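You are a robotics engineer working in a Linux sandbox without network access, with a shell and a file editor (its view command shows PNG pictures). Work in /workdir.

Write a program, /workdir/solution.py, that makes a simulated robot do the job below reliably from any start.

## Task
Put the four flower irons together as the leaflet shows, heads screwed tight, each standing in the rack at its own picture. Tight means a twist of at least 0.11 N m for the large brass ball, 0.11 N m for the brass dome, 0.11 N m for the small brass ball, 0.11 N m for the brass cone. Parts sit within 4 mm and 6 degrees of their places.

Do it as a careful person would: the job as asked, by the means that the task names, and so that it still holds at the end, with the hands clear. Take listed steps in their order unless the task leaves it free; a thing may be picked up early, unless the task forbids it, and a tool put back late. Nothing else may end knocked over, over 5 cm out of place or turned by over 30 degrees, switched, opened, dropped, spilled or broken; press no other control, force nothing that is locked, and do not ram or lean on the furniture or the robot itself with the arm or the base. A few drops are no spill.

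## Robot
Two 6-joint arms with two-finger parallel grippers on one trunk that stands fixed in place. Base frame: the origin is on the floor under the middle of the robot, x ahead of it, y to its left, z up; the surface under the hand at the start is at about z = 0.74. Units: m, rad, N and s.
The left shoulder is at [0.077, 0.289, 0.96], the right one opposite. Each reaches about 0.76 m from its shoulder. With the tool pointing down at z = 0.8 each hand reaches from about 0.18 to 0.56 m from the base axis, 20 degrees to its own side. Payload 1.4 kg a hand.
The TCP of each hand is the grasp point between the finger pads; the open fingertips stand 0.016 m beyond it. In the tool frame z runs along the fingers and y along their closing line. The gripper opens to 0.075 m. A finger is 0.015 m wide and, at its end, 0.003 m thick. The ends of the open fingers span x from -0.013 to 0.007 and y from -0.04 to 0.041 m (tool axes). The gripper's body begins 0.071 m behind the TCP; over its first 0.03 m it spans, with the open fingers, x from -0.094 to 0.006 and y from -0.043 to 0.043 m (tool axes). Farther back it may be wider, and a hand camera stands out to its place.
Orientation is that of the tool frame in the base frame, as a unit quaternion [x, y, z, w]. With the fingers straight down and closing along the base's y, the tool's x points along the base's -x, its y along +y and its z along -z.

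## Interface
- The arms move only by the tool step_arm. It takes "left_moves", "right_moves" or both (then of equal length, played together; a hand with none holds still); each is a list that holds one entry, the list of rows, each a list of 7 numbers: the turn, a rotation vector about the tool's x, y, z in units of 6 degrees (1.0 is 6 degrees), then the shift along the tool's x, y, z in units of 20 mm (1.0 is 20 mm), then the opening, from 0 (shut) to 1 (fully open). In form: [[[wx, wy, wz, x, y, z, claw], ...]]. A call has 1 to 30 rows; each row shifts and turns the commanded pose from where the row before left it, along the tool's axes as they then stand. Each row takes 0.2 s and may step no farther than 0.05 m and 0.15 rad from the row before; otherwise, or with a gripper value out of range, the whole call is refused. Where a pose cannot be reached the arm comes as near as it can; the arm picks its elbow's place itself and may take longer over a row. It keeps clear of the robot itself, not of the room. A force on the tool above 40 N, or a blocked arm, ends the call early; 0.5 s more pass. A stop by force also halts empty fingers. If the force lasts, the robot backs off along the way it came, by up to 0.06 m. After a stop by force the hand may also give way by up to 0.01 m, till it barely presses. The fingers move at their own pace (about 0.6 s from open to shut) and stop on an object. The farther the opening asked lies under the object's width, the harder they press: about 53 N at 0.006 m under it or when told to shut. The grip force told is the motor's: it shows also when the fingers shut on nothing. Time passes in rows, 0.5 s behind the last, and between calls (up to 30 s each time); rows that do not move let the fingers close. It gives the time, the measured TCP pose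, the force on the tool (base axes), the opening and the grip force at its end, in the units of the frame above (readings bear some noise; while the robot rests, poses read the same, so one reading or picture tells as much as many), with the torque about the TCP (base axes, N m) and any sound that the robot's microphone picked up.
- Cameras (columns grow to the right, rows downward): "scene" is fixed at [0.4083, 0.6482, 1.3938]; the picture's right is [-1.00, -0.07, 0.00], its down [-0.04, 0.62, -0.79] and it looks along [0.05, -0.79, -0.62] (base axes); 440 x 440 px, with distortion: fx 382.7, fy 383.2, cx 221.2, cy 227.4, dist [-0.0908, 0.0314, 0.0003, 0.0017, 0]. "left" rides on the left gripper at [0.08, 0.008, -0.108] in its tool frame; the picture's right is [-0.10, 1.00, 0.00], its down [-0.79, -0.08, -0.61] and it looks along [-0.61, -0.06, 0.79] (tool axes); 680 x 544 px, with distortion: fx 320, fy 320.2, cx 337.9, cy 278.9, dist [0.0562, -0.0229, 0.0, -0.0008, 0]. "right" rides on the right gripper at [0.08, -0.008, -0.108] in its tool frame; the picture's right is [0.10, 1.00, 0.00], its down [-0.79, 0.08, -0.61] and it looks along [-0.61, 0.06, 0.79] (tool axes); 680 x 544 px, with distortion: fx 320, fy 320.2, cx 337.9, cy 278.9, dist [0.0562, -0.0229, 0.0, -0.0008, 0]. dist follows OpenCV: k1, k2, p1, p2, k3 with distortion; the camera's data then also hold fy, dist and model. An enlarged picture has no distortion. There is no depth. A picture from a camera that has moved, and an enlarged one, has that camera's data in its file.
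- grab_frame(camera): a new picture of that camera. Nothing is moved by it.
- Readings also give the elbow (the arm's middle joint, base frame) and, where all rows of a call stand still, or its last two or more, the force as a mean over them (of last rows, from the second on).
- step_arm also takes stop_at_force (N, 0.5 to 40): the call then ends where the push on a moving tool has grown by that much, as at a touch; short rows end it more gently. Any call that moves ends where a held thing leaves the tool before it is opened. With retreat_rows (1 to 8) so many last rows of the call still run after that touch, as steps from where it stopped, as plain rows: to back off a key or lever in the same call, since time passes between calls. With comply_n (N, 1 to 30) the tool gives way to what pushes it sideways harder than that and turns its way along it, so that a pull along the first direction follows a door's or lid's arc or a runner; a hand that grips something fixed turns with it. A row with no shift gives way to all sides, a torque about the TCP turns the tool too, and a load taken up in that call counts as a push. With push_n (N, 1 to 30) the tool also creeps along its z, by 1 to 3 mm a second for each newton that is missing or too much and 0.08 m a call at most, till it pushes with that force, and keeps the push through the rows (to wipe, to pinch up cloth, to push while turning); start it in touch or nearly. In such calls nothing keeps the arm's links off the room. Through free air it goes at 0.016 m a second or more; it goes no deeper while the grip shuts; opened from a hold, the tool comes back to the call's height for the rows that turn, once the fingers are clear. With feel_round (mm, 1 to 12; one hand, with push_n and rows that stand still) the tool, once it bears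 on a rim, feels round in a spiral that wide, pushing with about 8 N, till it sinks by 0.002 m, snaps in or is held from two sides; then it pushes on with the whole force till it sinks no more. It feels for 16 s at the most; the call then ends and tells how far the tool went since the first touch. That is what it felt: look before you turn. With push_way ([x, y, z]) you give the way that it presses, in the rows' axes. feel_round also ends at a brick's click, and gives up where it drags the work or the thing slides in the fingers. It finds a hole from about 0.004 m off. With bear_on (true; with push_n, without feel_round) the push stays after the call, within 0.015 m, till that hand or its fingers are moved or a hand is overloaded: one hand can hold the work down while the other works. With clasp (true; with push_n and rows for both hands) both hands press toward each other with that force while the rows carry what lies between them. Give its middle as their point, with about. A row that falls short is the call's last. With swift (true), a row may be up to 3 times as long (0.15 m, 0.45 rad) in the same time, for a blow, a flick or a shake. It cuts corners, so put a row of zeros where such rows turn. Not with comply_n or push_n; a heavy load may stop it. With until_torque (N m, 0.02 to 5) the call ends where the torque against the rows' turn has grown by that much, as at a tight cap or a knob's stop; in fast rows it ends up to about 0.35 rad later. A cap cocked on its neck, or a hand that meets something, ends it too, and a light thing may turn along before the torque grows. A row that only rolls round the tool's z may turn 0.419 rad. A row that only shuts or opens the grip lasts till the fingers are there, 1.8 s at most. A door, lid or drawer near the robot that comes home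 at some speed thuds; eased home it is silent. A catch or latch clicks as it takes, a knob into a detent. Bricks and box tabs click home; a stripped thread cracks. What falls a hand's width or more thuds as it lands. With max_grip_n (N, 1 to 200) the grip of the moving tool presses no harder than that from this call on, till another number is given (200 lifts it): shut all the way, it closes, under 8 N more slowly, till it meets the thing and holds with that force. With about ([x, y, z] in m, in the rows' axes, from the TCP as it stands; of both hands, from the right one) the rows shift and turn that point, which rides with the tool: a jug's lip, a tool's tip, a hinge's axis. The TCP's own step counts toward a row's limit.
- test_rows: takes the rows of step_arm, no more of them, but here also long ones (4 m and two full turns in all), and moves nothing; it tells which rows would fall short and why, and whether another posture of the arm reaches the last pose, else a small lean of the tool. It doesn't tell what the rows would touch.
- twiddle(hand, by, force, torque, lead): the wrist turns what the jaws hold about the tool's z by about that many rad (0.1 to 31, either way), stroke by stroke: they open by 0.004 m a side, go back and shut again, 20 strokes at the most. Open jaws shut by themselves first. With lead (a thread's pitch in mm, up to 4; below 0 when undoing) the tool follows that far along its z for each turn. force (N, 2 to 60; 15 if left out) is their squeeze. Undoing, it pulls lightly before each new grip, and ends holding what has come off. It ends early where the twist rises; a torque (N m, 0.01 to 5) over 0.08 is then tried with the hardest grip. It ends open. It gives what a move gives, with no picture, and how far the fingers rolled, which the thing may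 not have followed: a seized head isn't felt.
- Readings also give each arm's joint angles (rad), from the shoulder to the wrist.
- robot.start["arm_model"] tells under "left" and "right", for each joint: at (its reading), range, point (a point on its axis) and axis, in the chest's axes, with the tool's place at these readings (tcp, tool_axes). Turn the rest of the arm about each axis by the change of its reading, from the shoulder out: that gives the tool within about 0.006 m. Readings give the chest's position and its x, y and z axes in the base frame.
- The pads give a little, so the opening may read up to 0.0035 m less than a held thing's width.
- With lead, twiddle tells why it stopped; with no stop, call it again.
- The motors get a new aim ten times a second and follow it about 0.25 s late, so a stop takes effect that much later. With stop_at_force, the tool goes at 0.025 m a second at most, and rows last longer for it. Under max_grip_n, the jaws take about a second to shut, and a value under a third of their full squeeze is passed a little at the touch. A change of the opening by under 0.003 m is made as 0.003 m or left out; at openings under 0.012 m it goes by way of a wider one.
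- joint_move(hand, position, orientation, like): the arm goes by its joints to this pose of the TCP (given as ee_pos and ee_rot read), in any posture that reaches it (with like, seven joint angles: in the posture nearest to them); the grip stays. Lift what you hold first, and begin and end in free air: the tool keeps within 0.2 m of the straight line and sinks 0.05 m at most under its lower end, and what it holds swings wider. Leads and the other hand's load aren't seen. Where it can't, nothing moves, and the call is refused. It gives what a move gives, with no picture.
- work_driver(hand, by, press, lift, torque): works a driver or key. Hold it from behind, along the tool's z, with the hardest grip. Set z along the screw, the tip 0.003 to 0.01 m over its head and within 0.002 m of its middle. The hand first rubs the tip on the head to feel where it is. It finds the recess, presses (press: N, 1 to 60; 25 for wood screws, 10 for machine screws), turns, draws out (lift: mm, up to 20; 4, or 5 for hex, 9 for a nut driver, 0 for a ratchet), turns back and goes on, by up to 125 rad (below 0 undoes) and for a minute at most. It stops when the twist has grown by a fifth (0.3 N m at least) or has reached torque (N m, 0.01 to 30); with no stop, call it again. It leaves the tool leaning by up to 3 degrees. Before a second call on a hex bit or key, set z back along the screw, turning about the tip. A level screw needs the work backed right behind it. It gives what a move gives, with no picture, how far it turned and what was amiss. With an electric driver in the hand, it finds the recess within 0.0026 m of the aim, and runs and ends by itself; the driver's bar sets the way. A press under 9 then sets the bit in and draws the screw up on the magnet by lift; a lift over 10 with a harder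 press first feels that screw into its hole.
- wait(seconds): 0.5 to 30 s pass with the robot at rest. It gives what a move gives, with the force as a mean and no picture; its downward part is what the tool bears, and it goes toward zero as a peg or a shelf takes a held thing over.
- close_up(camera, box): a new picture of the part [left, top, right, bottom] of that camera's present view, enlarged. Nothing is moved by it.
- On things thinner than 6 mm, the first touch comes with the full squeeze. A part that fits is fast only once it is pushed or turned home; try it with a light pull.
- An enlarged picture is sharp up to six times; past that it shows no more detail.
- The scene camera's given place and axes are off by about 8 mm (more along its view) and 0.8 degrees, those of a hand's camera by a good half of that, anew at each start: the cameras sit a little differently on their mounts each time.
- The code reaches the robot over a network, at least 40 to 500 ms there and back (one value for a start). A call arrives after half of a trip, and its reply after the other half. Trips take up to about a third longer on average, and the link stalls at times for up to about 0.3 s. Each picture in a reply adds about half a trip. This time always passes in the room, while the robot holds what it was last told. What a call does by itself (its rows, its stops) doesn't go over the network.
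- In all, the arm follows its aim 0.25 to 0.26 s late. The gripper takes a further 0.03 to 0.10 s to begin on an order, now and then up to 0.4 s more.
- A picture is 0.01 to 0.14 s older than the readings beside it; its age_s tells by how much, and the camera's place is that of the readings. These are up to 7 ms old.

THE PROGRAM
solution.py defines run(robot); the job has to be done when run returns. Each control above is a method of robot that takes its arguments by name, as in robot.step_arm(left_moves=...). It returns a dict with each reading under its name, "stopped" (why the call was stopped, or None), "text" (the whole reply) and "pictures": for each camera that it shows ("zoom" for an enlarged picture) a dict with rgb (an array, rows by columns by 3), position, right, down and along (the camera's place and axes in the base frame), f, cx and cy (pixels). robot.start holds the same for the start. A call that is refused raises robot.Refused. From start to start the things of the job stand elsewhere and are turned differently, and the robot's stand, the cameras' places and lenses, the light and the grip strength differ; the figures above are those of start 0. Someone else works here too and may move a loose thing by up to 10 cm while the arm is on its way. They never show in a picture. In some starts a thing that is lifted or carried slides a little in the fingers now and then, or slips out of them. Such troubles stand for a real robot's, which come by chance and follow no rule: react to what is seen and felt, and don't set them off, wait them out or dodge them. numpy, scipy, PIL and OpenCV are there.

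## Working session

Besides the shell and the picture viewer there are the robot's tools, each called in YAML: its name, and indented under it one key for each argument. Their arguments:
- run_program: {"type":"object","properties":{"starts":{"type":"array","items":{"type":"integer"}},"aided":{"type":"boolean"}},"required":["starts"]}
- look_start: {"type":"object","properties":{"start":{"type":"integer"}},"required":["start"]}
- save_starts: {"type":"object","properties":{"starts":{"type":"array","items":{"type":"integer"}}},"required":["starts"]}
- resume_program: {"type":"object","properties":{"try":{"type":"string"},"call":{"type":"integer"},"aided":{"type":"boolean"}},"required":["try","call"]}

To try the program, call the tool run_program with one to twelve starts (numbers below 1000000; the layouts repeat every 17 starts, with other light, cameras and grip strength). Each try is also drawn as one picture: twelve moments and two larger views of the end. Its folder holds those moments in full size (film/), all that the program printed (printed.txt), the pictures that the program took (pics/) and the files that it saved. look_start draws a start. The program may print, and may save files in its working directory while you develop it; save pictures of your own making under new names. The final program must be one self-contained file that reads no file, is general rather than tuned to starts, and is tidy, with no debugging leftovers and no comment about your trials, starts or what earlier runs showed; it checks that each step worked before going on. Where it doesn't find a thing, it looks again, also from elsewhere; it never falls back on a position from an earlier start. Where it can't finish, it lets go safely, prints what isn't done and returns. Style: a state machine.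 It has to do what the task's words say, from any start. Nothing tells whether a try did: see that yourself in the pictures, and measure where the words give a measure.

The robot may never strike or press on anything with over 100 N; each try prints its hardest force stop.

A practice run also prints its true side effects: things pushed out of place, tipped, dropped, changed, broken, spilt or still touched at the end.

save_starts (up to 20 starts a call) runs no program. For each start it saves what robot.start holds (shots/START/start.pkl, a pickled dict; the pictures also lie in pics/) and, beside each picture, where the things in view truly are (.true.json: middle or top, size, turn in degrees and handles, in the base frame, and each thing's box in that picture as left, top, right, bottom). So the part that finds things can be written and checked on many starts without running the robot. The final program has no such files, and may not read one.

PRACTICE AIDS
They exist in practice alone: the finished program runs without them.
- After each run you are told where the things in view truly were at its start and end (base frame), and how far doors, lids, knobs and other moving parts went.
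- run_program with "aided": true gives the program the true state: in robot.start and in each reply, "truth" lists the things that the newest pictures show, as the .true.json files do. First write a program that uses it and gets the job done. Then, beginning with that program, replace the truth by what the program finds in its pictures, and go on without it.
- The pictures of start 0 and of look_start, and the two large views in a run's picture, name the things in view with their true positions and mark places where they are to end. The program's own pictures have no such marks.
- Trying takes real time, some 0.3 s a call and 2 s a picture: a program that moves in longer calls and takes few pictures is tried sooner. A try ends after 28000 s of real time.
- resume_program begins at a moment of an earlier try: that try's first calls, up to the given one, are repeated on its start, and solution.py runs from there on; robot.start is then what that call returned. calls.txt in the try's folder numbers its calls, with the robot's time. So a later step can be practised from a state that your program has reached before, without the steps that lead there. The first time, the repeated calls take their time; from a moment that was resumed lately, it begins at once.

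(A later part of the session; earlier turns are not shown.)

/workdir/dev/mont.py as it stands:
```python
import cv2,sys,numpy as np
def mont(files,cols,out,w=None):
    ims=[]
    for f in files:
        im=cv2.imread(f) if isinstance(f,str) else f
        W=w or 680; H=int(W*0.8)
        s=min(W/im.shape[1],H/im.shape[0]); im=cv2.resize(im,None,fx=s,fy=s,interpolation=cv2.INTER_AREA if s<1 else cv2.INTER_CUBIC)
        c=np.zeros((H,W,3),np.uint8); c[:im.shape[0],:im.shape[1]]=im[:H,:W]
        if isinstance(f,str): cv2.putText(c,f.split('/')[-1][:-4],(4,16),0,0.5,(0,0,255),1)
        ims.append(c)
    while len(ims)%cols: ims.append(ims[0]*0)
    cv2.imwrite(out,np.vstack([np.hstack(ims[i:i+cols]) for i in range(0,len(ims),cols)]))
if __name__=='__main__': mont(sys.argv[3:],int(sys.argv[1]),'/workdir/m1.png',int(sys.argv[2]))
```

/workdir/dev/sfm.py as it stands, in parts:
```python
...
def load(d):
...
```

View /workdir/m1.png

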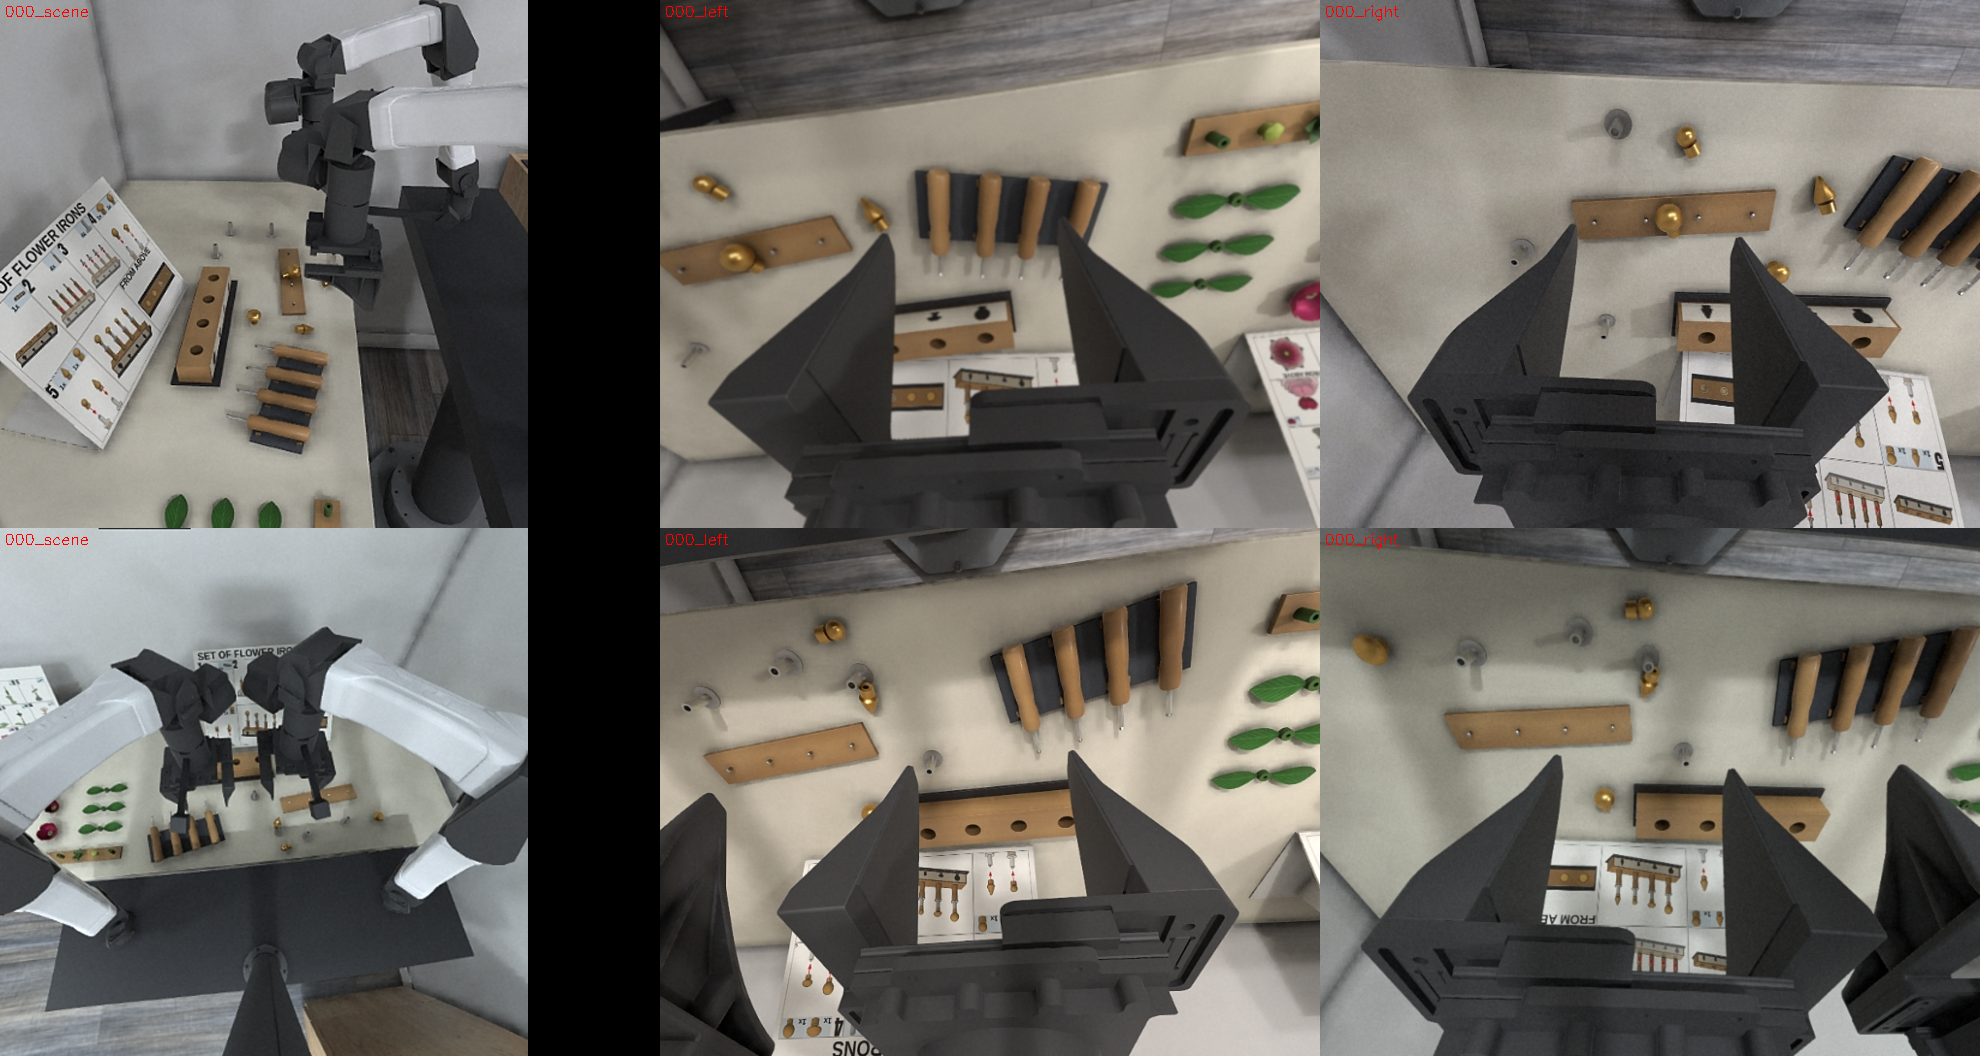

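```bash
cd /workdir && for r in 012_start5 013_start5 014_start5 016_start5 022_start5; do echo "=== $r"; cat runs/$r/solution.py | cut -c1-260; done; grep -v '^  fit' runs/013_start5/log.txt | cut -c1-200 | head -60
```

```text
=== 012_start5
import sys; sys.path.insert(0,'/workdir/dev')
from exp import *
def rows_of(a,path):
    poses=a.chain.pose(np.r_[[a.aim],path]); steps=poses[:-1].inv()@poses[1:]
    return np.c_[rotvec(steps.R)/(6*DEG),steps.p/0.02,np.ones(len(path))]
def run(robot):
    e=Exp(robot,'/workdir/runs/009_start5/state.pkl'); rng=np.random.default_rng(0); out=[]; t0=time.time()
    for i in range(700):
        h=HANDS[i%2]; a=e.arms[h]; sg=1 if h=='left' else -1
        while 1:
            p=np.array([rng.uniform(0.1,0.75),sg*rng.uniform(-0.3,0.5),rng.uniform(0.75,1.0)])
            if i%4>=2: p=np.array([rng.uniform(0.12,0.4),sg*rng.uniform(-0.15,0.45),rng.uniform(0.75,0.95)])
            az=heading(p-a.chain.base)/DEG+rng.normal()*30
            T=Pose(axes(az,rng.uniform(-40,90),rng.uniform(-115,115)*(rng.random()<0.6)),p)
            q,room=a.chain.solve(T)
            if room>-0.03: break
        path=np.linspace(a.aim,q,25)[1:]
        try: r=robot.test_rows(**{h+'_moves':[rows_of(a,path).tolist()]}); txt=r['text']
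        except robot.Refused as x: txt='REFUSED '+str(x)
        out.append((h,path,txt))
        if i<3: say(r.keys())
    say(time.time()-t0)
    pickle.dump((out,{h:e.arms[h].aim for h in HANDS}),open('probe.pk','wb'))
=== 013_start5
import sys; sys.path.insert(0,'/workdir/dev')
from exp import *
def run(robot):
    e=Exp(robot,'/workdir/runs/009_start5/state.pkl'); a=e.arms['left']
    hs=sorted(e.things('iron handle',e.T0),key=lambda t:-t['centre'][1])
    put_handle2(e,hs[0],1)
    held=pick_upright(e,'left',near(e,'heat guard',[0.322,-0.009]),0.024,0.004,40,daz=0)
    held,HP=hover2(e,'left',GUARD,held,1,(12,5,-10)); e.link.loud=True
    a.nudge(np.r_[0,0,0.099-HP.local((a.pose@held).p)[2],0,0,0]); say('foot',mm(HP.local((a.pose@held).p)))
    a.grip(0.035); a.glide(a.pose.shifted(-0.04*a.pose.axis)); snap(a,HP,'z_guard'); e.show('guard','handle'); e.link.loud=False
    a.glide(a.pose.shifted(-0.05*a.pose.axis),pace=0.02)
    held=pick_upright(e,'left',near(e,'brass dome',[0.3,-0.1]),0.0186,0.004,40)
    held,HP=hover2(e,'left',DOME,held,1,(12,5,-3),front=[1]); e.link.loud=True
    for dz in range(3):
        snap(a,HP,'z%02d'%dz); e.show('dome','handle'); say('foot',mm(HP.local((a.pose@held).p)))
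        a.nudge(np.r_[0,0,-0.003,0,0,0])
    snap(a,HP,'z03'); e.show('dome','handle'); e.held=held; T=a.pose
    a.grip(0.045); snap(a,HP,'z04'); e.show('dome','guard','handle'); e.save()
    c=HP.at([0,0,0.15])
    for k in range(6):
        a.glide(T.turned(spin(2,25*DEG),c)); a.grip(0,20); a.glide(T.turned(spin(2,-25*DEG),c)); a.grip(0.045); snap(a,HP,'z1%d'%k,0.06); e.show('dome','handle')
=== 014_start5
import sys; sys.path.insert(0,'/workdir/dev')
from exp import *
def run(robot):
    e=Exp(robot,'/workdir/runs/009_start5/state.pkl'); a=e.arms['left']
    hs=sorted(e.things('iron handle',e.T0),key=lambda t:-t['centre'][1])
    put_handle2(e,hs[0],1)
    held=pick_upright(e,'left',near(e,'heat guard',[0.322,-0.009]),0.024,0.004,40,daz=0)
    held,HP=hover2(e,'left',GUARD,held,1,(12,5,-10)); e.link.loud=True
    a.nudge(np.r_[0,0,0.099-HP.local((a.pose@held).p)[2],0,0,0]); say('foot',mm(HP.local((a.pose@held).p)))
    a.grip(0.035); a.glide(a.pose.shifted(-0.04*a.pose.axis)); snap(a,HP,'z_guard'); e.show('guard','handle'); e.link.loud=False
    a.glide(a.pose.shifted(-0.05*a.pose.axis),pace=0.02)
    held=pick_upright(e,'left',near(e,'brass dome',[0.3,-0.1]),0.0186,0.004,40)
    held,HP=hover2(e,'left',DOME,held,1,(12,5,-3),front=[1]); e.link.loud=True
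    for dz in range(3):
        snap(a,HP,'z%02d'%dz); e.show('dome','handle'); say('foot',mm(HP.local((a.pose@held).p)))
        a.nudge(np.r_[0,0,-0.003,0,0,0])
    snap(a,HP,'z03'); e.show('dome','handle'); e.held=held; T=a.pose
    a.grip(0.045); snap(a,HP,'z04'); e.show('dome','guard','handle'); e.save()
    c=HP.at([0,0,0.15])
    for k in range(6):
        a.glide(T.turned(spin(2,25*DEG),c)); a.grip(0,20); a.glide(T.turned(spin(2,-25*DEG),c)); a.grip(0.045); snap(a,HP,'z1%d'%k,0.06); e.show('dome','handle')
=== 016_start5
import sys; sys.path.insert(0,'/workdir/dev')
from exp import *
def run(robot):
    e=Exp(robot,'/workdir/runs/014_start5/state.pkl'); a=e.arms['left']; r=e.arms['right']
    a.glide(a.pose.shifted(-0.09*a.pose.axis),pace=0.012); a.look(); rel(e); e.park('left')
    held=take_out(e,'right',1)
    foot=np.array([0.34,0.08,0.80]); R=axes(40,70); R=turning(R@held.axis,UP)@R; T=Pose(R,foot-R@held.p)
    e.go('right',T,via=[r.pose.shifted(-0.05*EX+0.01*UP)])
    F,_=seefit(r,HANDLE,r.pose@held,spread(1.5*MM,1.5*DEG),pic=r.look(),tag='held',front=[(GUARD,r.pose@held@Pose(p=[0,0,0.099]))]); P=F.pose; rel(e)
    HD=P@Pose(p=[0,0,0.1375]); a.grip(0.042)
    def top(HD,psi,up=0): R=turning(UP,HD.axis)@axes(40+psi,0); return grasp(HD,0.0193+up,0.008,R)
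    e.go('left',top(HD,-70,0.02),via=[top(HD,-70,0.03).shifted([-0.04,0.1,0])])
    F,_=seefit(a,DOME,HD,spread(2*MM,0.5*DEG),tag='head'); HD=F.pose; rel(e)
    a.glide(top(HD,10,0.004)); a.glide(top(HD,10)); say(mm(a.settle(top(HD,10)))); e.HD=HD; e.held=held; e.save()
    for k in range(24):
        a.grip(0,15); stroke(a,HD,-90*DEG); a.grip(0.038); snap(a,P,'z%02d'%k,0.08); rel(e); stroke(a,HD,90*DEG,0.25); a.settle(top(HD,10),1.2*MM,2)
    e.save('state2.pkl')
    for f in (22,30,200,200):
        a.grip(0,f); stroke(a,HD,-60*DEG,0.08); a.grip(0.038); snap(a,P,'y%02d'%f,0.08); rel(e); stroke(a,HD,60*DEG,0.25); a.settle(top(HD,10),1.2*MM,2)
=== 022_start5
import sys; sys.path.insert(0,'/workdir/dev')
from exp import *
def run(robot):
    e=Exp(robot,'/workdir/runs/016_start5/state.pkl'); a=e.arms['left']; r=e.arms['right']
    HD=e.HD; e.link.loud=False; e.link.strict=True
    def top(HD,psi,up=0): R=turning(UP,HD.axis)@axes(40+psi,0); return grasp(HD,0.0193+up,0.007,R)
    def arcs(A,B,p0,p1): return [top(A.towards(B,s),p0+(p1-p0)*s) for s in np.linspace(0,1,30)]
    def rd(): return 'F',a.reading('force'),'T',a.reading('torque'),'Tz %.2f'%(a.reading('torque')@a.pose.axis),a.width,a.reading('gripper_force')
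    pin=r.pose.at([0,0,0.012])
    def see(HD,tag):
        pic=a.zoom(HD.at([[0,0,-0.05],[0,0,0.03]]),0.02); F=fit(DOME,HD,spread(2.5*MM,0.3*DEG),[pic]); cv2.imwrite(tag+'.png',overlay(pic,[(DOME,F.pose)]))
        say('  ',tag,'sup %.2f'%F.support,'vs nominal',mm(N.local(F.pose.p)),'in tool',mm(a.pose.local(F.pose.at([0,0,0.0193]))))
        if F.support<0.3: raise SystemExit('lost')
        return Pose(N.R,F.pose.p)
    N=HD.turned(rot(20*DEG*np.array([-np.sin(40*DEG),np.cos(40*DEG),0])),pin)
    a.grip(0,15); r.grip(0,12); stroke2(a,arcs(HD,N,10,0),0.05); say(mm(a.settle(top(N,0),1.5*MM,3)),*rd()); r.grip(0,200); a.grip(0.042); HD=see(N,'start'); rel(e)
    P0,P1=20,-80
    stroke2(a,arcs(HD,HD,0,P0)); e.N=N; e.save()
    for k in range(26):
        HD=see(HD,'a%02d'%k); a.settle(top(HD,P0),1.2*MM,2)
        a.grip(0,12)
        M=Pose(N.R,N.at([0,0,N.local(HD.p)[2]])); stroke2(a,arcs(HD,M,P0,P1)); say('   end ',mm(a.pose.p-top(M,P1).p),*rd())
        a.grip(0.042); HD=see(M,'b%02d'%k); rel(e); stroke2(a,arcs(HD,HD,P1,P0))
        if k%4==3: e.HD=HD; e.save('state_%d.pkl'%k)
settled 3.1
width 0.0216 37.4
stair: off [-2.5 -1.  20.2] tilt [-0.3 -0.7]
   went [-0.2 -0.1 -8.  -0.4 -0.7 -0.3] asked [ 2.5  1.  -8.2 -0.3 -0.7  0. ]
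stair: off [-0.4  1.2 12.2] tilt [-0. -0.]
   went [ 1.2  0.1 -6.8  0.   0.   0.1] asked [ 0.4 -1.2 -7.2 -0.  -0.   0. ]
stair: off [0.4 0.8 5.4] tilt [ 0. -0.]
   went [ 0.4  0.2 -7.4 -0.2 -0.4  0.2] asked [ -0.4  -0.8 -13.4   0.   -0.    0. ]
foot [ 14.   -6.3 -20.2]
    T iron rack [0.546, 0.019, 0.764] -96.0 0 {}
    T iron handle [0.549, 0.053, 0.822] -107.0 0 {}
    T iron handle [0.379, 0.206, 0.757] -90.0 90 {}
    T iron handle [0.379, 0.154, 0.757] -90.0 90 {}
    T iron handle [0.379, 0.099, 0.757] -90.0 90 {}
    T handle rest [0.358, 0.18, 0.745] -90.0 0 {}
settled 0.7
width 0.0108 38.2
held [15.7  0.4 21.4] [-0.6401  0.0013 -0.7683]
stair: off [-2.  -1.8 15.5] tilt [-0.3 -0.8]
   went [ 1.6  2.2 -5.9 -0.2 -0.8  0. ] asked [ 2.   1.8 -3.5 -0.3 -0.8  0. ]
stair: off [-1.7  0.5  8.5] tilt [0. 0.]
   went [ 1.8 -0.7 -0.4 -0.  -0.4  0.1] asked [ 1.7 -0.5 -3.5  0.   0.   0. ]
stair: off [ 1.2 -0.8  9.2] tilt [0.1 0.4]
   went [ -1.    2.  -18.5  -0.1   0.3   0. ] asked [ -1.2   0.8 -19.2   0.1   0.4   0. ]
  # 82 step_arm left t 115.2 [0.5453, 0.0518, 0.892] F [0.9, 0.0, 0.2] T [-0.01, 0.03, -0.01] w 0.0108 38.8 []
foot [ -0.9   1.  102.2]
  # 83 step_arm left t 116.2 [0.5453, 0.0515, 0.8917] F [0.0, 0.7, 0.3] T [0.02, 0.03, 0.02] w 0.035 0.1 []
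  # 84 step_arm left t 118.2 [0.523, 0.0631, 0.9213] F [3.1, -1.7, 0.5] T [-0.06, -0.02, 0.01] w 0.035 0.1 []
    T iron handle [0.549, 0.053, 0.822] -107.0 0 {}
    T heat guard [0.549, 0.054, 0.869] -78.0 0 {}
    T iron handle [0.379, 0.206, 0.757] -90.0 90 {}
    T heat guard [0.306, -0.152, 0.757] -71.0 0 {}
    T iron handle [0.379, 0.154, 0.757] -90.0 90 {}
    T heat guard [0.328, -0.265, 0.757] 95.0 0 {}
    T iron handle [0.379, 0.099, 0.757] -90.0 90 {}
    T heat guard [0.264, -0.038, 0.757] 162.0 0 {}
    T handle rest [0.358, 0.18, 0.745] -90.0 0 {}
settled 0.6
width 0.0285 34.9
  # 96 step_arm left t 135.9 [0.295, -0.1108, 0.9137] F [-1.0, 0.3, 0.6] T [0.04, -0.01, -0.03] w 0.0 44.5 ['heard: thud', 'stopped in row 4 (left hand): the held thing left the tool; the commanded po
held [12.5 -0.4 18.1] [-0.6433  0.0039 -0.7656]
stair: off [-2.8 -2.7 19.8] tilt [-0.4 -0. ]
   went [ 3.7  3.7 -6.3 -0.3  0.1  0.1] asked [ 2.8  2.7 -7.8 -0.4 -0.   0. ]
stair: off [ 1.7  2.3 14.3] tilt [-0.1 -0.1]
   went [-0.  -1.3 -9.5 -0.   0.  -0. ] asked [-1.7 -2.3 -9.3 -0.1 -0.1  0. ]
stair: off [1.4 0.8 4.2] tilt [-0.  -0.1]
   went [-1.  -0.  -8.8 -0.1 -0.2 -0.1] asked [-1.4 -0.8 -7.2 -0.  -0.1  0. ]
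    T iron handle [0.549, 0.053, 0.822] -107.0 0 {}
    T iron handle [0.379, 0.206, 0.757] -90.0 90 {}
    T iron handle [0.379, 0.154, 0.757] -90.0 90 {}
    T iron handle [0.379, 0.099, 0.757] -90.0 90 {}
    T brass dome [0.162, -0.023, 0.061] -89.0 111 {}
    T handle rest [0.358, 0.18, 0.745] -90.0 0 {}
foot [  0.5   0.7 134.4]
  # 108 step_arm left t 160.2 [0.5459, 0.0495, 0.9151] F [1.1, -0.3, 1.2] T [0.03, 0.05, -0.02] w 0.0 45.0 []
    T iron handle [0.549, 0.053, 0.822] -107.0 0 {}
    T iron handle [0.379, 0.206, 0.757] -90.0 90 {}
    T iron handle [0.379, 0.154, 0.757] -90.0 90 {}
    T iron handle [0.379, 0.099, 0.757] -90.0 90 {}
    T brass dome [0.162, -0.023, 0.061] -89.0 111 {}
```

```bash
cd /workdir && python3 - <<'E'
import pickle
d=pickle.load(open('shots/0/start.pkl','rb'))
print(d.keys()); print(d['pictures']['left'].keys())
E
cat runs/023_start5/printed.txt | tail -20; tail -5 runs/023_start5/calls.txt | cut -c1-300; ls runs/009_start2/pics | head -8; ls runs/009_start2/pics | wc -l; du -sh runs; df -h /workdir | tail -1; nproc; free -m
```

```text
dict_keys(['stopped', 'text', 'time_s', 'left_ee_pos', 'left_ee_rot', 'left_force', 'left_torque', 'left_grip_width', 'left_gripper_force', 'left_joint angles', 'left_elbow', 'right_ee_pos', 'right_ee_rot', 'right_force', 'right_torque', 'right_grip_width', 'right_gripper_force', 'right_joint angles', 'right_elbow', 'chest position', 'chest axes', 'pictures', 'arm_model'])
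dict_keys(['position', 'right', 'down', 'along', 'f', 'cx', 'cy', 'fy', 'dist', 'model', 'age_s', 'rgb'])
392 555.7 s step_arm
393 558.3 s step_arm
394 560.9 s step_arm
395 563.5 s step_arm
396 566.2 s step_arm
000_left.json
000_left.png
000_right.json
000_right.png
000_scene.json
000_scene.png
003_right.json
003_right.png
158
608M	runs
/dev/vda        252G  2.1G   80G   3% /
2
               total        used        free      shared  buff/cache   available
Mem:            3984         343        3669          13         190        3641
Swap:              0           0           0
```

```bash
cd /workdir && grep -h 'stopped' runs/*/log.txt | sed 's/.*\[\(.\)\(heard\|stopped\|turned\|note\)/\2/' | cut -c1-330 | sort | uniq | head -12; grep -h 'out of reach' runs/*/log.txt | cut -c1-500 | head -3; grep -v '^  fit' runs/014_start5/log.txt | cut -c1-200 | sed -n 38,75p
```

```text
  # 114 step_arm right t 209.2 [0.3134, -0.0882, 0.7498] F [-0.2, 0.0, -1.0] T [0.02, 0.03, 0.0] w 0.0504 0.0 ['stops so far: 1, the hardest at 48 N', 'stopped in row 4 (right hand): the force on the tool passed its limit at 48 N (the readings are from after the stop); the commanded pose is now the measured one']
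  # 147 twiddle left t 208.3 [0.3365, 0.06, 0.9489] F [0.2, 0.7, 0.4] T [-0.07, 0.08, 0.03] w 0.0446 0.0 ['fingers rolled: 1.065', 'strokes: 2', 'stopped: the twist at the wrist rose to the torque asked for']
  # 149 twiddle left t 291.7 [0.3519, 0.0816, 0.9074] F [-0.6, 0.4, 0.7] T [-0.01, -0.02, -0.03] w 0.0 0.0 ['fingers rolled: 0.175', 'strokes: 2', 'stopped: the grip shut on nothing']
  # 151 twiddle left t 294.1 [0.3519, 0.0815, 0.9075] F [1.3, 0.9, 0.6] T [0.01, -0.02, 0.0] w 0.0 0.1 ['fingers rolled: 0.0', 'strokes: 0', 'stopped: the jaws are shut, and hold nothing']
  # 153 twiddle left t 296.4 [0.3519, 0.0815, 0.9075] F [-0.3, 0.1, 0.0] T [-0.02, 0.0, -0.06] w 0.0 0.1 ['fingers rolled: 0.0', 'strokes: 0', 'stopped: the jaws are shut, and hold nothing']
  # 155 twiddle left t 298.7 [0.3519, 0.0815, 0.9075] F [0.2, 0.4, -0.6] T [-0.01, -0.02, 0.04] w 0.0 0.1 ['fingers rolled: 0.0', 'strokes: 0', 'stopped: the jaws are shut, and hold nothing']
  # 157 twiddle left t 301.0 [0.3519, 0.0815, 0.9075] F [-0.7, 0.4, -0.4] T [0.0, -0.02, -0.02] w 0.0 0.0 ['fingers rolled: 0.0', 'strokes: 0', 'stopped: the jaws are shut, and hold nothing']
  # 159 twiddle left t 303.3 [0.3519, 0.0815, 0.9075] F [-0.9, 0.3, -1.0] T [-0.01, -0.02, -0.01] w 0.0 0.1 ['fingers rolled: 0.0', 'strokes: 0', 'stopped: the jaws are shut, and hold nothing']
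  # 161 twiddle left t 305.6 [0.3519, 0.0814, 0.9075] F [-0.4, 0.4, 0.3] T [-0.02, -0.04, 0.01] w 0.0 0.1 ['fingers rolled: 0.0', 'strokes: 0', 'stopped: the jaws are shut, and hold nothing']
  # 163 twiddle left t 307.9 [0.3519, 0.0814, 0.9075] F [-0.3, 0.7, 0.0] T [-0.01, -0.03, -0.05] w 0.0 0.1 ['fingers rolled: 0.0', 'strokes: 0', 'stopped: the jaws are shut, and hold nothing']
[('stopped', 'the grip shut on nothing'), ('time_s', 291.7), ('fingers rolled', 0.175), ('strokes', 2)]
[('stopped', 'the jaws are shut, and hold nothing'), ('time_s', 294.1), ('fingers rolled', 0.0), ('strokes', 0)]
86 t 94.6 right [ 0.3951 -0.1068  0.9755] e [-4.9 -6.8 -4.5] [-0.2  0.1 -1.5] F [-9.6, -5.4, -4.8] T [0.05, -0.06, -0.08] w 0.075 0.1 ['right hand out of reach, approached as far as the arm can: row 7 (row 7: joint 4 at its end (1 is at the shoulder); short by 0.009 m and 0.035 rad)']
  # 67 step_arm right t 95.8 [0.3002, -0.1582, 0.8055] F [-0.5, 0.0, 1.1] T [0.0, 0.03, 0.0] w 0.0324 0.1 ["right hand out of reach, approached as far as the arm can: row 13 (row 13: the arm would meet the robot's body; short by 0.007 m and 0.035 rad)"]
  # 81 step_arm right t 114.1 [0.5684, 0.058, 0.9178] F [-2.1, -0.9, -0.3] T [0.02, 0.0, -0.05] w 0.0108 34.7 ['right hand out of reach, approached as far as the arm can: row 3 (row 3: the arm is stretched; short by 0.005 m and 0.017 rad)']
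settled 0.7
width 0.0288 37.2
held [10.8 -0.2 17.2] [-0.6348  0.0112 -0.7726]
stair: off [-2.9 -0.5 18. ] tilt [ 0.1 -1.2]
   went [ 0.7  1.9 -9.2  0.5 -0.7 -0.4] asked [ 2.9  0.5 -6.   0.1 -1.2  0. ]
stair: off [-2.1  1.6  7.8] tilt [-0.3 -0.5]
   went [ 2.3 -1.4 -1.1 -0.4 -0.7  0. ] asked [ 2.1 -1.6 -2.8 -0.3 -0.5  0. ]
stair: off [0.9 0.1 7.3] tilt [0.3 0.2]
   went [-0.5  0.7 -9.4  0.1 -0.1  0.1] asked [ -0.9  -0.1 -10.3   0.3   0.2   0. ]
    T iron handle [0.55, 0.053, 0.822] -110.0 0 {}
    T iron handle [0.379, 0.206, 0.757] -90.0 90 {}
    T iron handle [0.379, 0.154, 0.757] -90.0 90 {}
    T iron handle [0.379, 0.099, 0.757] -90.0 90 {}
    T brass dome [0.55, 0.054, 0.905] 64.0 0 {}
    T handle rest [0.358, 0.18, 0.745] -90.0 0 {}
foot [  0.7   0.5 136.8]
  # 107 step_arm left t 144.1 [0.5461, 0.051, 0.9179] F [0.7, -0.4, 2.1] T [0.07, 0.17, -0.02] w 0.0288 36.9 []
    T iron handle [0.55, 0.053, 0.822] -110.0 0 {}
    T iron handle [0.379, 0.206, 0.757] -90.0 90 {}
    T iron handle [0.379, 0.154, 0.757] -90.0 90 {}
    T iron handle [0.379, 0.099, 0.757] -90.0 90 {}
    T brass dome [0.55, 0.054, 0.905] 64.0 0 {}
    T handle rest [0.358, 0.18, 0.745] -90.0 0 {}
foot [  1.2   0.3 136.7]
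  # 109 step_arm left t 145.0 [0.5467, 0.0503, 0.9176] F [-0.3, -0.1, 2.5] T [0.12, 0.2, 0.01] w 0.0288 37.5 []
    T iron handle [0.55, 0.053, 0.822] -110.0 1 {}
    T iron handle [0.379, 0.206, 0.757] -90.0 90 {}
    T iron handle [0.379, 0.154, 0.757] -90.0 90 {}
    T iron handle [0.379, 0.099, 0.757] -90.0 90 {}
    T brass dome [0.551, 0.054, 0.905] 64.0 1 {}
    T handle rest [0.358, 0.18, 0.745] -90.0 0 {}
foot [  2.   -0.2 136.4]
  # 111 step_arm left t 146.0 [0.5483, 0.0499, 0.9178] F [2.5, -0.5, 3.8] T [0.14, 0.21, 0.01] w 0.0288 36.5 []
    T iron handle [0.551, 0.053, 0.822] -110.0 1 {}
    T iron handle [0.379, 0.206, 0.757] -90.0 90 {}
    T iron handle [0.379, 0.154, 0.757] -90.0 90 {}
    T iron handle [0.379, 0.099, 0.757] -90.0 90 {}
    T brass dome [0.552, 0.053, 0.905] 64.0 1 {}
```

```bash
cd /workdir && grep -n 'take_out\|grasp(HP' runs/0*/solution.py | cut -c1-220; grep -v '^  fit' runs/016_start5/log.txt | cut -c1-200 | head -30; python3 dev/mont.py 2 900 runs/016_start5/ov_*inrack.png runs/016_start5/ov_*held.png runs/016_start5/ov_*head.png runs/022_start5/a03.png
```

```text
runs/016_start5/solution.py:6:    held=take_out(e,'right',1)
  # 115 step_arm left t 150.2 [0.4951, 0.0769, 0.9828] F [3.1, -1.1, 0.3] T [-0.03, -0.04, -0.04] w 0.0446 0.1 []
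   REL yaw 174.0 head 64.0 handle -110.0 dist 83.0 [0.549, 0.053, 0.822] 0
  # 117 step_arm left t 153.2 [0.2814, 0.3591, 0.9887] F [3.2, 0.3, 0.9] T [0.04, -0.04, 0.03] w 0.0446 0.0 []
  # 118 step_arm right t 154.4 [0.2611, -0.3506, 0.9862] F [0.4, -1.0, -0.8] T [0.02, -0.02, 0.03] w 0.04 0.0 []
  # 119 step_arm right t 158.3 [0.5146, 0.0219, 0.8219] F [-3.6, -2.7, 2.1] T [-0.02, 0.07, 0.02] w 0.04 0.0 []
  # 121 step_arm right t 160.6 [0.5475, 0.0436, 0.8115] F [-2.4, -1.9, 1.1] T [0.05, -0.03, -0.03] w 0.04 0.1 []
  # 122 step_arm right t 161.4 [0.5483, 0.0444, 0.8109] F [-6.2, -3.8, 2.7] T [0.05, -0.09, -0.01] w 0.04 0.0 []
  # 123 step_arm right t 162.4 [0.549, 0.0436, 0.8125] F [0.7, 0.8, -0.8] T [0.01, 0.05, -0.01] w 0.04 0.0 []
  # 124 step_arm right t 163.2 [0.5468, 0.043, 0.81] F [-3.1, -1.0, 1.1] T [-0.03, -0.08, -0.02] w 0.04 0.1 []
  # 125 step_arm right t 164.2 [0.5475, 0.0442, 0.811] F [-0.5, -1.2, 0.0] T [-0.02, 0.05, 0.03] w 0.04 0.0 []
  # 126 step_arm right t 165.1 [0.5486, 0.0451, 0.8131] F [0.8, 0.8, 0.2] T [-0.03, 0.03, 0.0] w 0.04 0.0 []
  # 127 step_arm right t 166.1 [0.5478, 0.0448, 0.8121] F [-1.0, -0.5, -0.8] T [0.03, -0.03, 0.0] w 0.04 0.0 []
settled 0.3
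  # 128 step_arm right t 167.9 [0.5476, 0.0448, 0.812] F [1.1, 0.4, 1.1] T [0.05, 0.02, 0.02] w 0.0219 22.7 []
  # 129 step_arm right t 169.1 [0.5472, 0.0438, 0.8127] F [5.2, 3.1, -5.6] T [0.08, -0.13, 0.01] w 0.0219 22.0 []
lift [-0.6 -0.6  0.7 -0.2  0.3  0.1]
    T iron rack [0.546, 0.019, 0.764] -96.0 0 {}
   REL yaw 174.0 head 64.0 handle -110.0 dist 83.0 [0.548, 0.053, 0.822] 1
  # 131 step_arm right t 171.1 [0.5448, 0.0419, 0.8256] F [3.7, 1.8, -3.8] T [0.1, -0.08, 0.01] w 0.0219 22.4 []
lift [-2.9 -2.3 13.7 -0.9  1.3  0.1]
    T iron rack [0.546, 0.019, 0.764] -96.0 0 {}
   REL yaw 174.0 head 64.0 handle -110.0 dist 83.2 [0.546, 0.051, 0.834] 3
  # 133 step_arm right t 173.6 [0.5433, 0.0422, 0.8435] F [1.2, 1.0, -5.8] T [0.06, -0.13, 0.08] w 0.0219 22.5 []
lift [-4.1 -2.5 31.7 -1.2  1.7  0.1]
    T iron rack [0.546, 0.019, 0.764] -96.0 0 {}
   REL yaw 174.0 head 64.0 handle -110.0 dist 83.2 [0.545, 0.05, 0.851] 4
  # 135 step_arm right t 175.1 [0.5436, 0.0411, 0.8433] F [1.7, 1.1, -2.7] T [0.04, 0.0, 0.0] w 0.0214 56.3 []
  # 136 step_arm right t 177.1 [0.3359, 0.056, 0.8434] F [2.9, 5.3, -4.6] T [-0.08, 0.12, -0.08] w 0.0214 56.3 []
   REL yaw 174.0 head 68.0 handle -106.0 dist 83.2 [0.337, 0.065, 0.852] 4
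  # 138 step_arm left t 178.6 [0.2813, 0.3587, 0.9884] F [2.1, 0.8, 1.1] T [0.01, 0.02, -0.02] w 0.0416 0.1 []
```

View /workdir/m1.png

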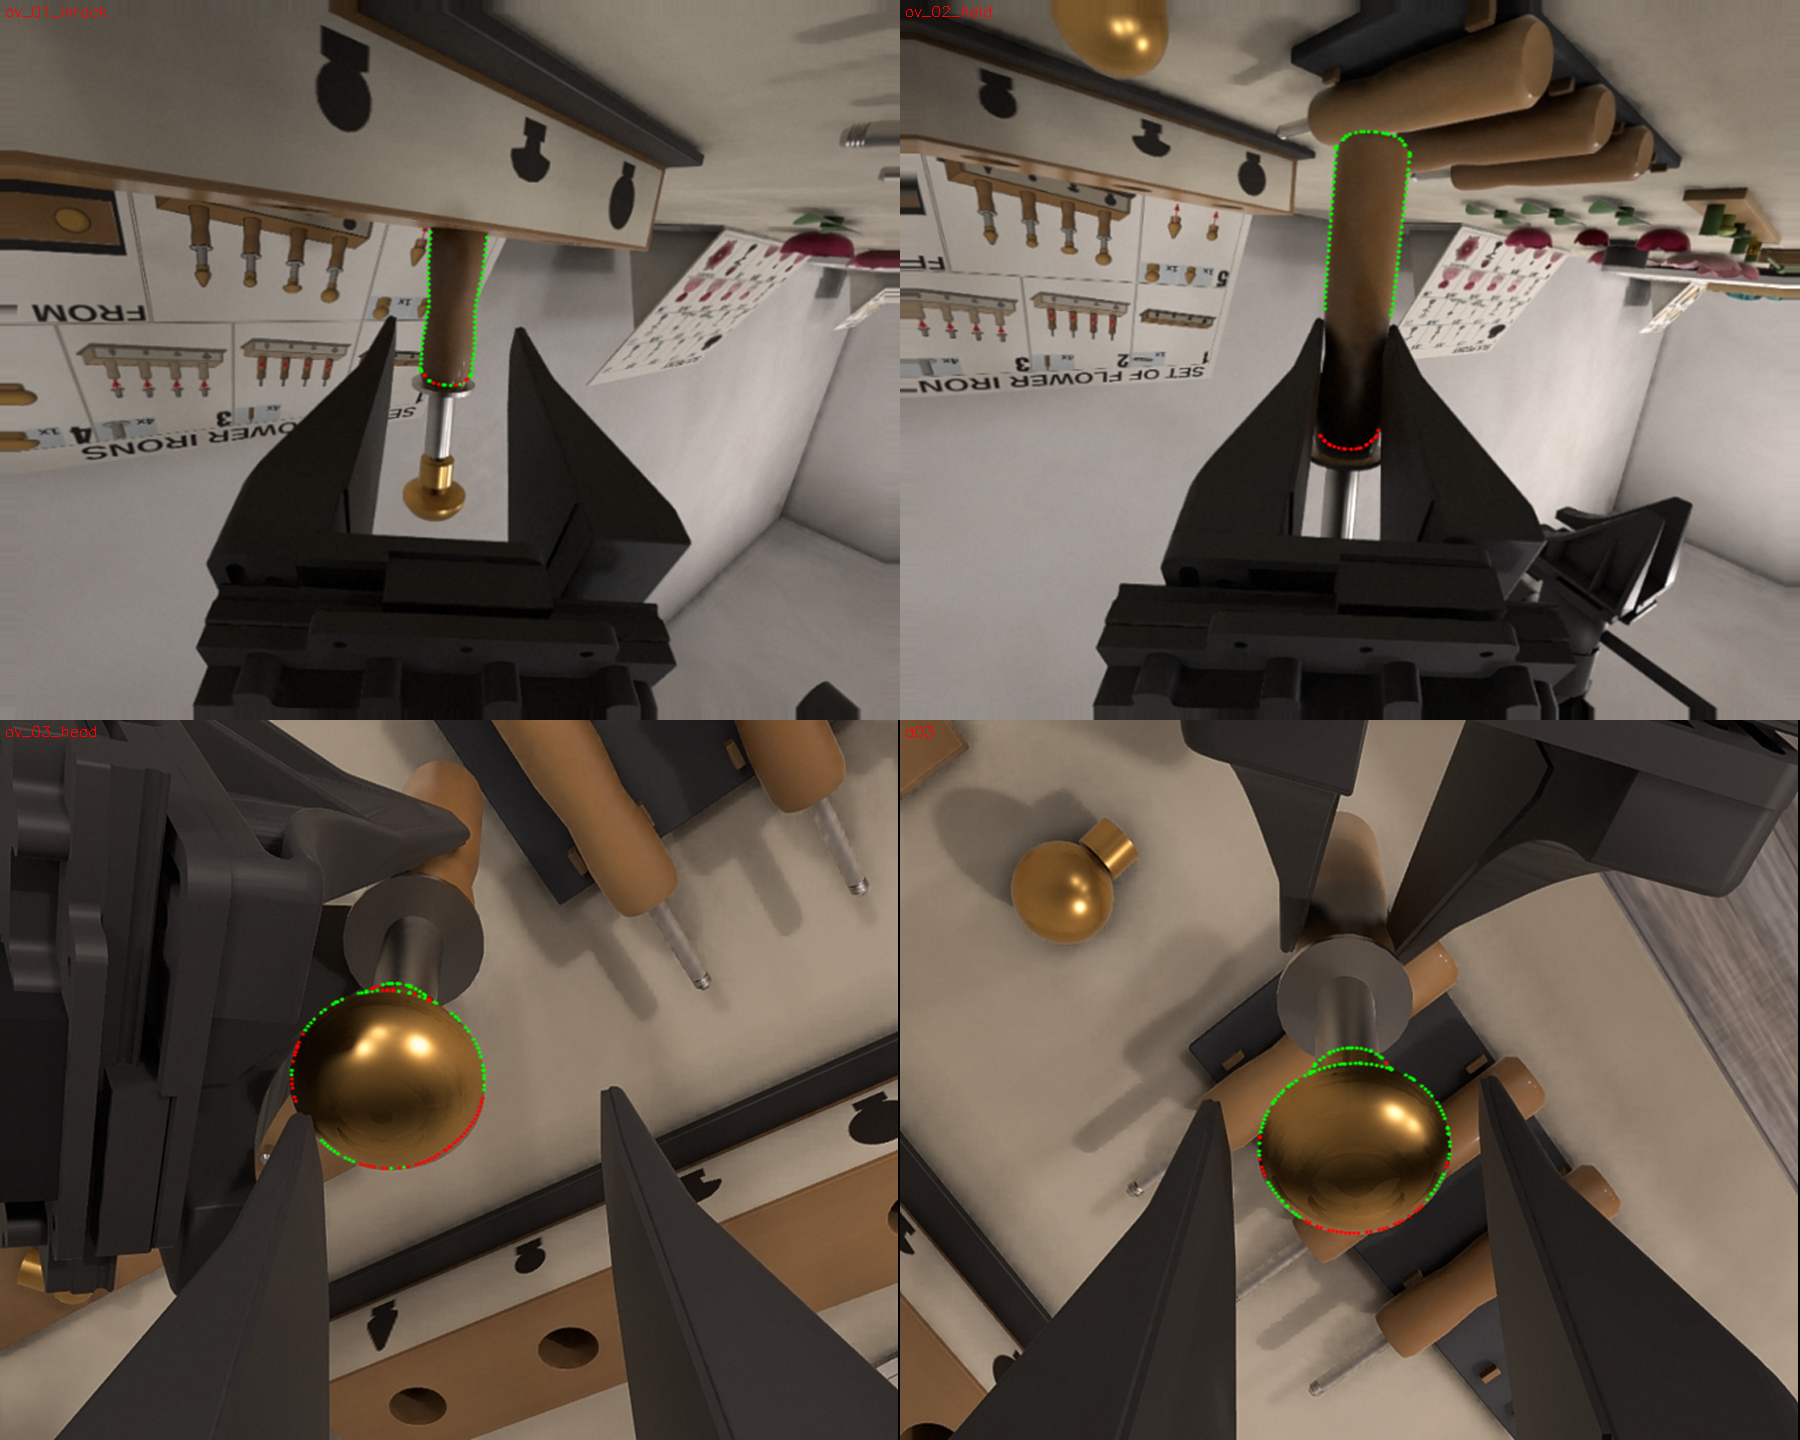

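```bash
cd /workdir && cat > dev/t_stops.py <<'E'
from exp import *
out=[]
for k in range(42):
    d=pickle.load(open('/workdir/runs/009_start2/part_%02d.pk'%k,'rb'))
    if k<2: print({a:(b if not hasattr(b,'shape') else b.shape) for a,b in d.items() if a not in('pose','tool')})
E
cd dev && python3 t_stops.py | cut -c1-900; cat ../runs/009_start2/solution.py | cut -c1-250; sed -n 1,12p t_prof.py | cut -c1-250
```

```text
{'rgb': (545, 680, 3), 'f': 1931.3, 'centre': (2,), 'hidden': (46325,), 'tint': None, 'hand': 'right', 'thing': {'name': 'heat guard', 'centre': [0.378, -0.043, 0.757], 'size': [0.028, 0.028, 0.034], 'yaw': 42.0, 'tilt': 0, 'foot_top_z': [0.74, 0.774]}, 'tnt': (2,)}
{'rgb': (545, 680, 3), 'f': 1523.1, 'centre': (2,), 'hidden': (46325,), 'tint': None, 'hand': 'right', 'thing': {'name': 'heat guard', 'centre': [0.378, -0.043, 0.757], 'size': [0.028, 0.028, 0.034], 'yaw': 42.0, 'tilt': 0, 'foot_top_z': [0.74, 0.774]}, 'tnt': (2,)}
import sys; sys.path.insert(0,'/workdir/dev')
from exp import *
def run(robot):
    e=Exp(robot); e.calibrate(); e.save()
    rng=np.random.default_rng(2); n=0
    for h in HANDS:
        a=e.arms[h]; sg=1 if h=='left' else -1
        e.go(h,Pose(axes(-15*sg,15),[0.42,0.27*sg,0.90]))
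        for w in (0.0,0.02,0.045,0.075):
            a.grip(w); keep(a.look(),'fing_%s_%d'%(h,w*1000),width=a.width,tnt=a.tint,mount=a.mount)
            keep(a.zoom(a.pose.at([[0,w/2,0.0],[0,-w/2,0.0]]),0.03),'fingz_%s_%d'%(h,w*1000),width=a.width,tnt=a.tint,mount=a.mount)
        e.park(h)
    for name,size in (('heat guard',0.03),('large brass ball',0.035),('brass dome',0.03),('small brass ball',0.025),('brass cone',0.035),('iron handle',0.085)):
        t=min(e.things(name,e.T0),key=lambda t:np.hypot(t['centre'][0]-0.35,t['centre'][1]+0.1)); X=np.array(t['centre'])
        h='left' if X[1]>0.03 else 'right'; a=e.arms[h]; k=0
        for _ in range(20000):
            R=axes(heading(X-a.chain.base)/DEG+rng.uniform(-80,80),rng.uniform(-35,45),rng.uniform(-100,100)*(rng.random()<0.6))
            d=unit([rng.uniform(-0.45,0.1),rng.uniform(-.3,.3),0.9]); T=Pose(R,X-R@(np.array([0.08,0,-0.108])+d*rng.uniform(0.15,0.24)))
            pts=T.at([[0,.04,.016],[0,-.04,.016],[.09,0,-.12],[-.094,.06,-.055],[-.094,-.06,-.055]])
            if pts[:,2].min()<0.815 or pts[:,0].max()>0.62 or pts[:,0].min()<0.17 or a.errors.solve(T)[1]<0.08: continue
            e.go(h,T,via=[P for P in (a.pose.shifted(UP*0.05),T.shifted(UP*0.05)) if a.errors.solve(P)[1]>0.02])
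            keep(a.zoom(X[None],size),'part_%02d'%n,thing=t,tnt=a.tint); n+=1; k+=1
            if k==7: break
        e.go(h,a.pose.shifted(UP*0.05)); e.park(h)
import sys; sys.path.insert(0,'/workdir/dev')
from exp import *
from refine import refine
def ball(p):
    r,h,R,c,b=p; a=np.degrees(np.arccos(np.clip((c-h)/R,-1,0.999)))
    return Turned([(0,0),(r,0),(r,h)]+arc(c,R,R,a,180),[(r,0),(r,h)],'brass',(b,0))
def cone(p):
    r,h,b,n,R1,h1,R,h2,t,ht,L=p
    return Turned([(0,0),(r,0),(r,h),(n,h+.01),(R1,h1),(R,h2),(t,ht),(t/2,L-.4),(0,L)],[(r,0),(r,h),(R1,h1)],'brass',(b,0))
def dome(p):
    r,h,n,R,c,H,lo=p
    return Turned([(0,0),(r,0),(r,h),(n,h+.01)]+arc(c,R,lo,np.degrees(np.arcsin(n/R)),86)+arc(c,R,H,90,180),[(r,0),(r,h)],'brass',(2.7,0))
```

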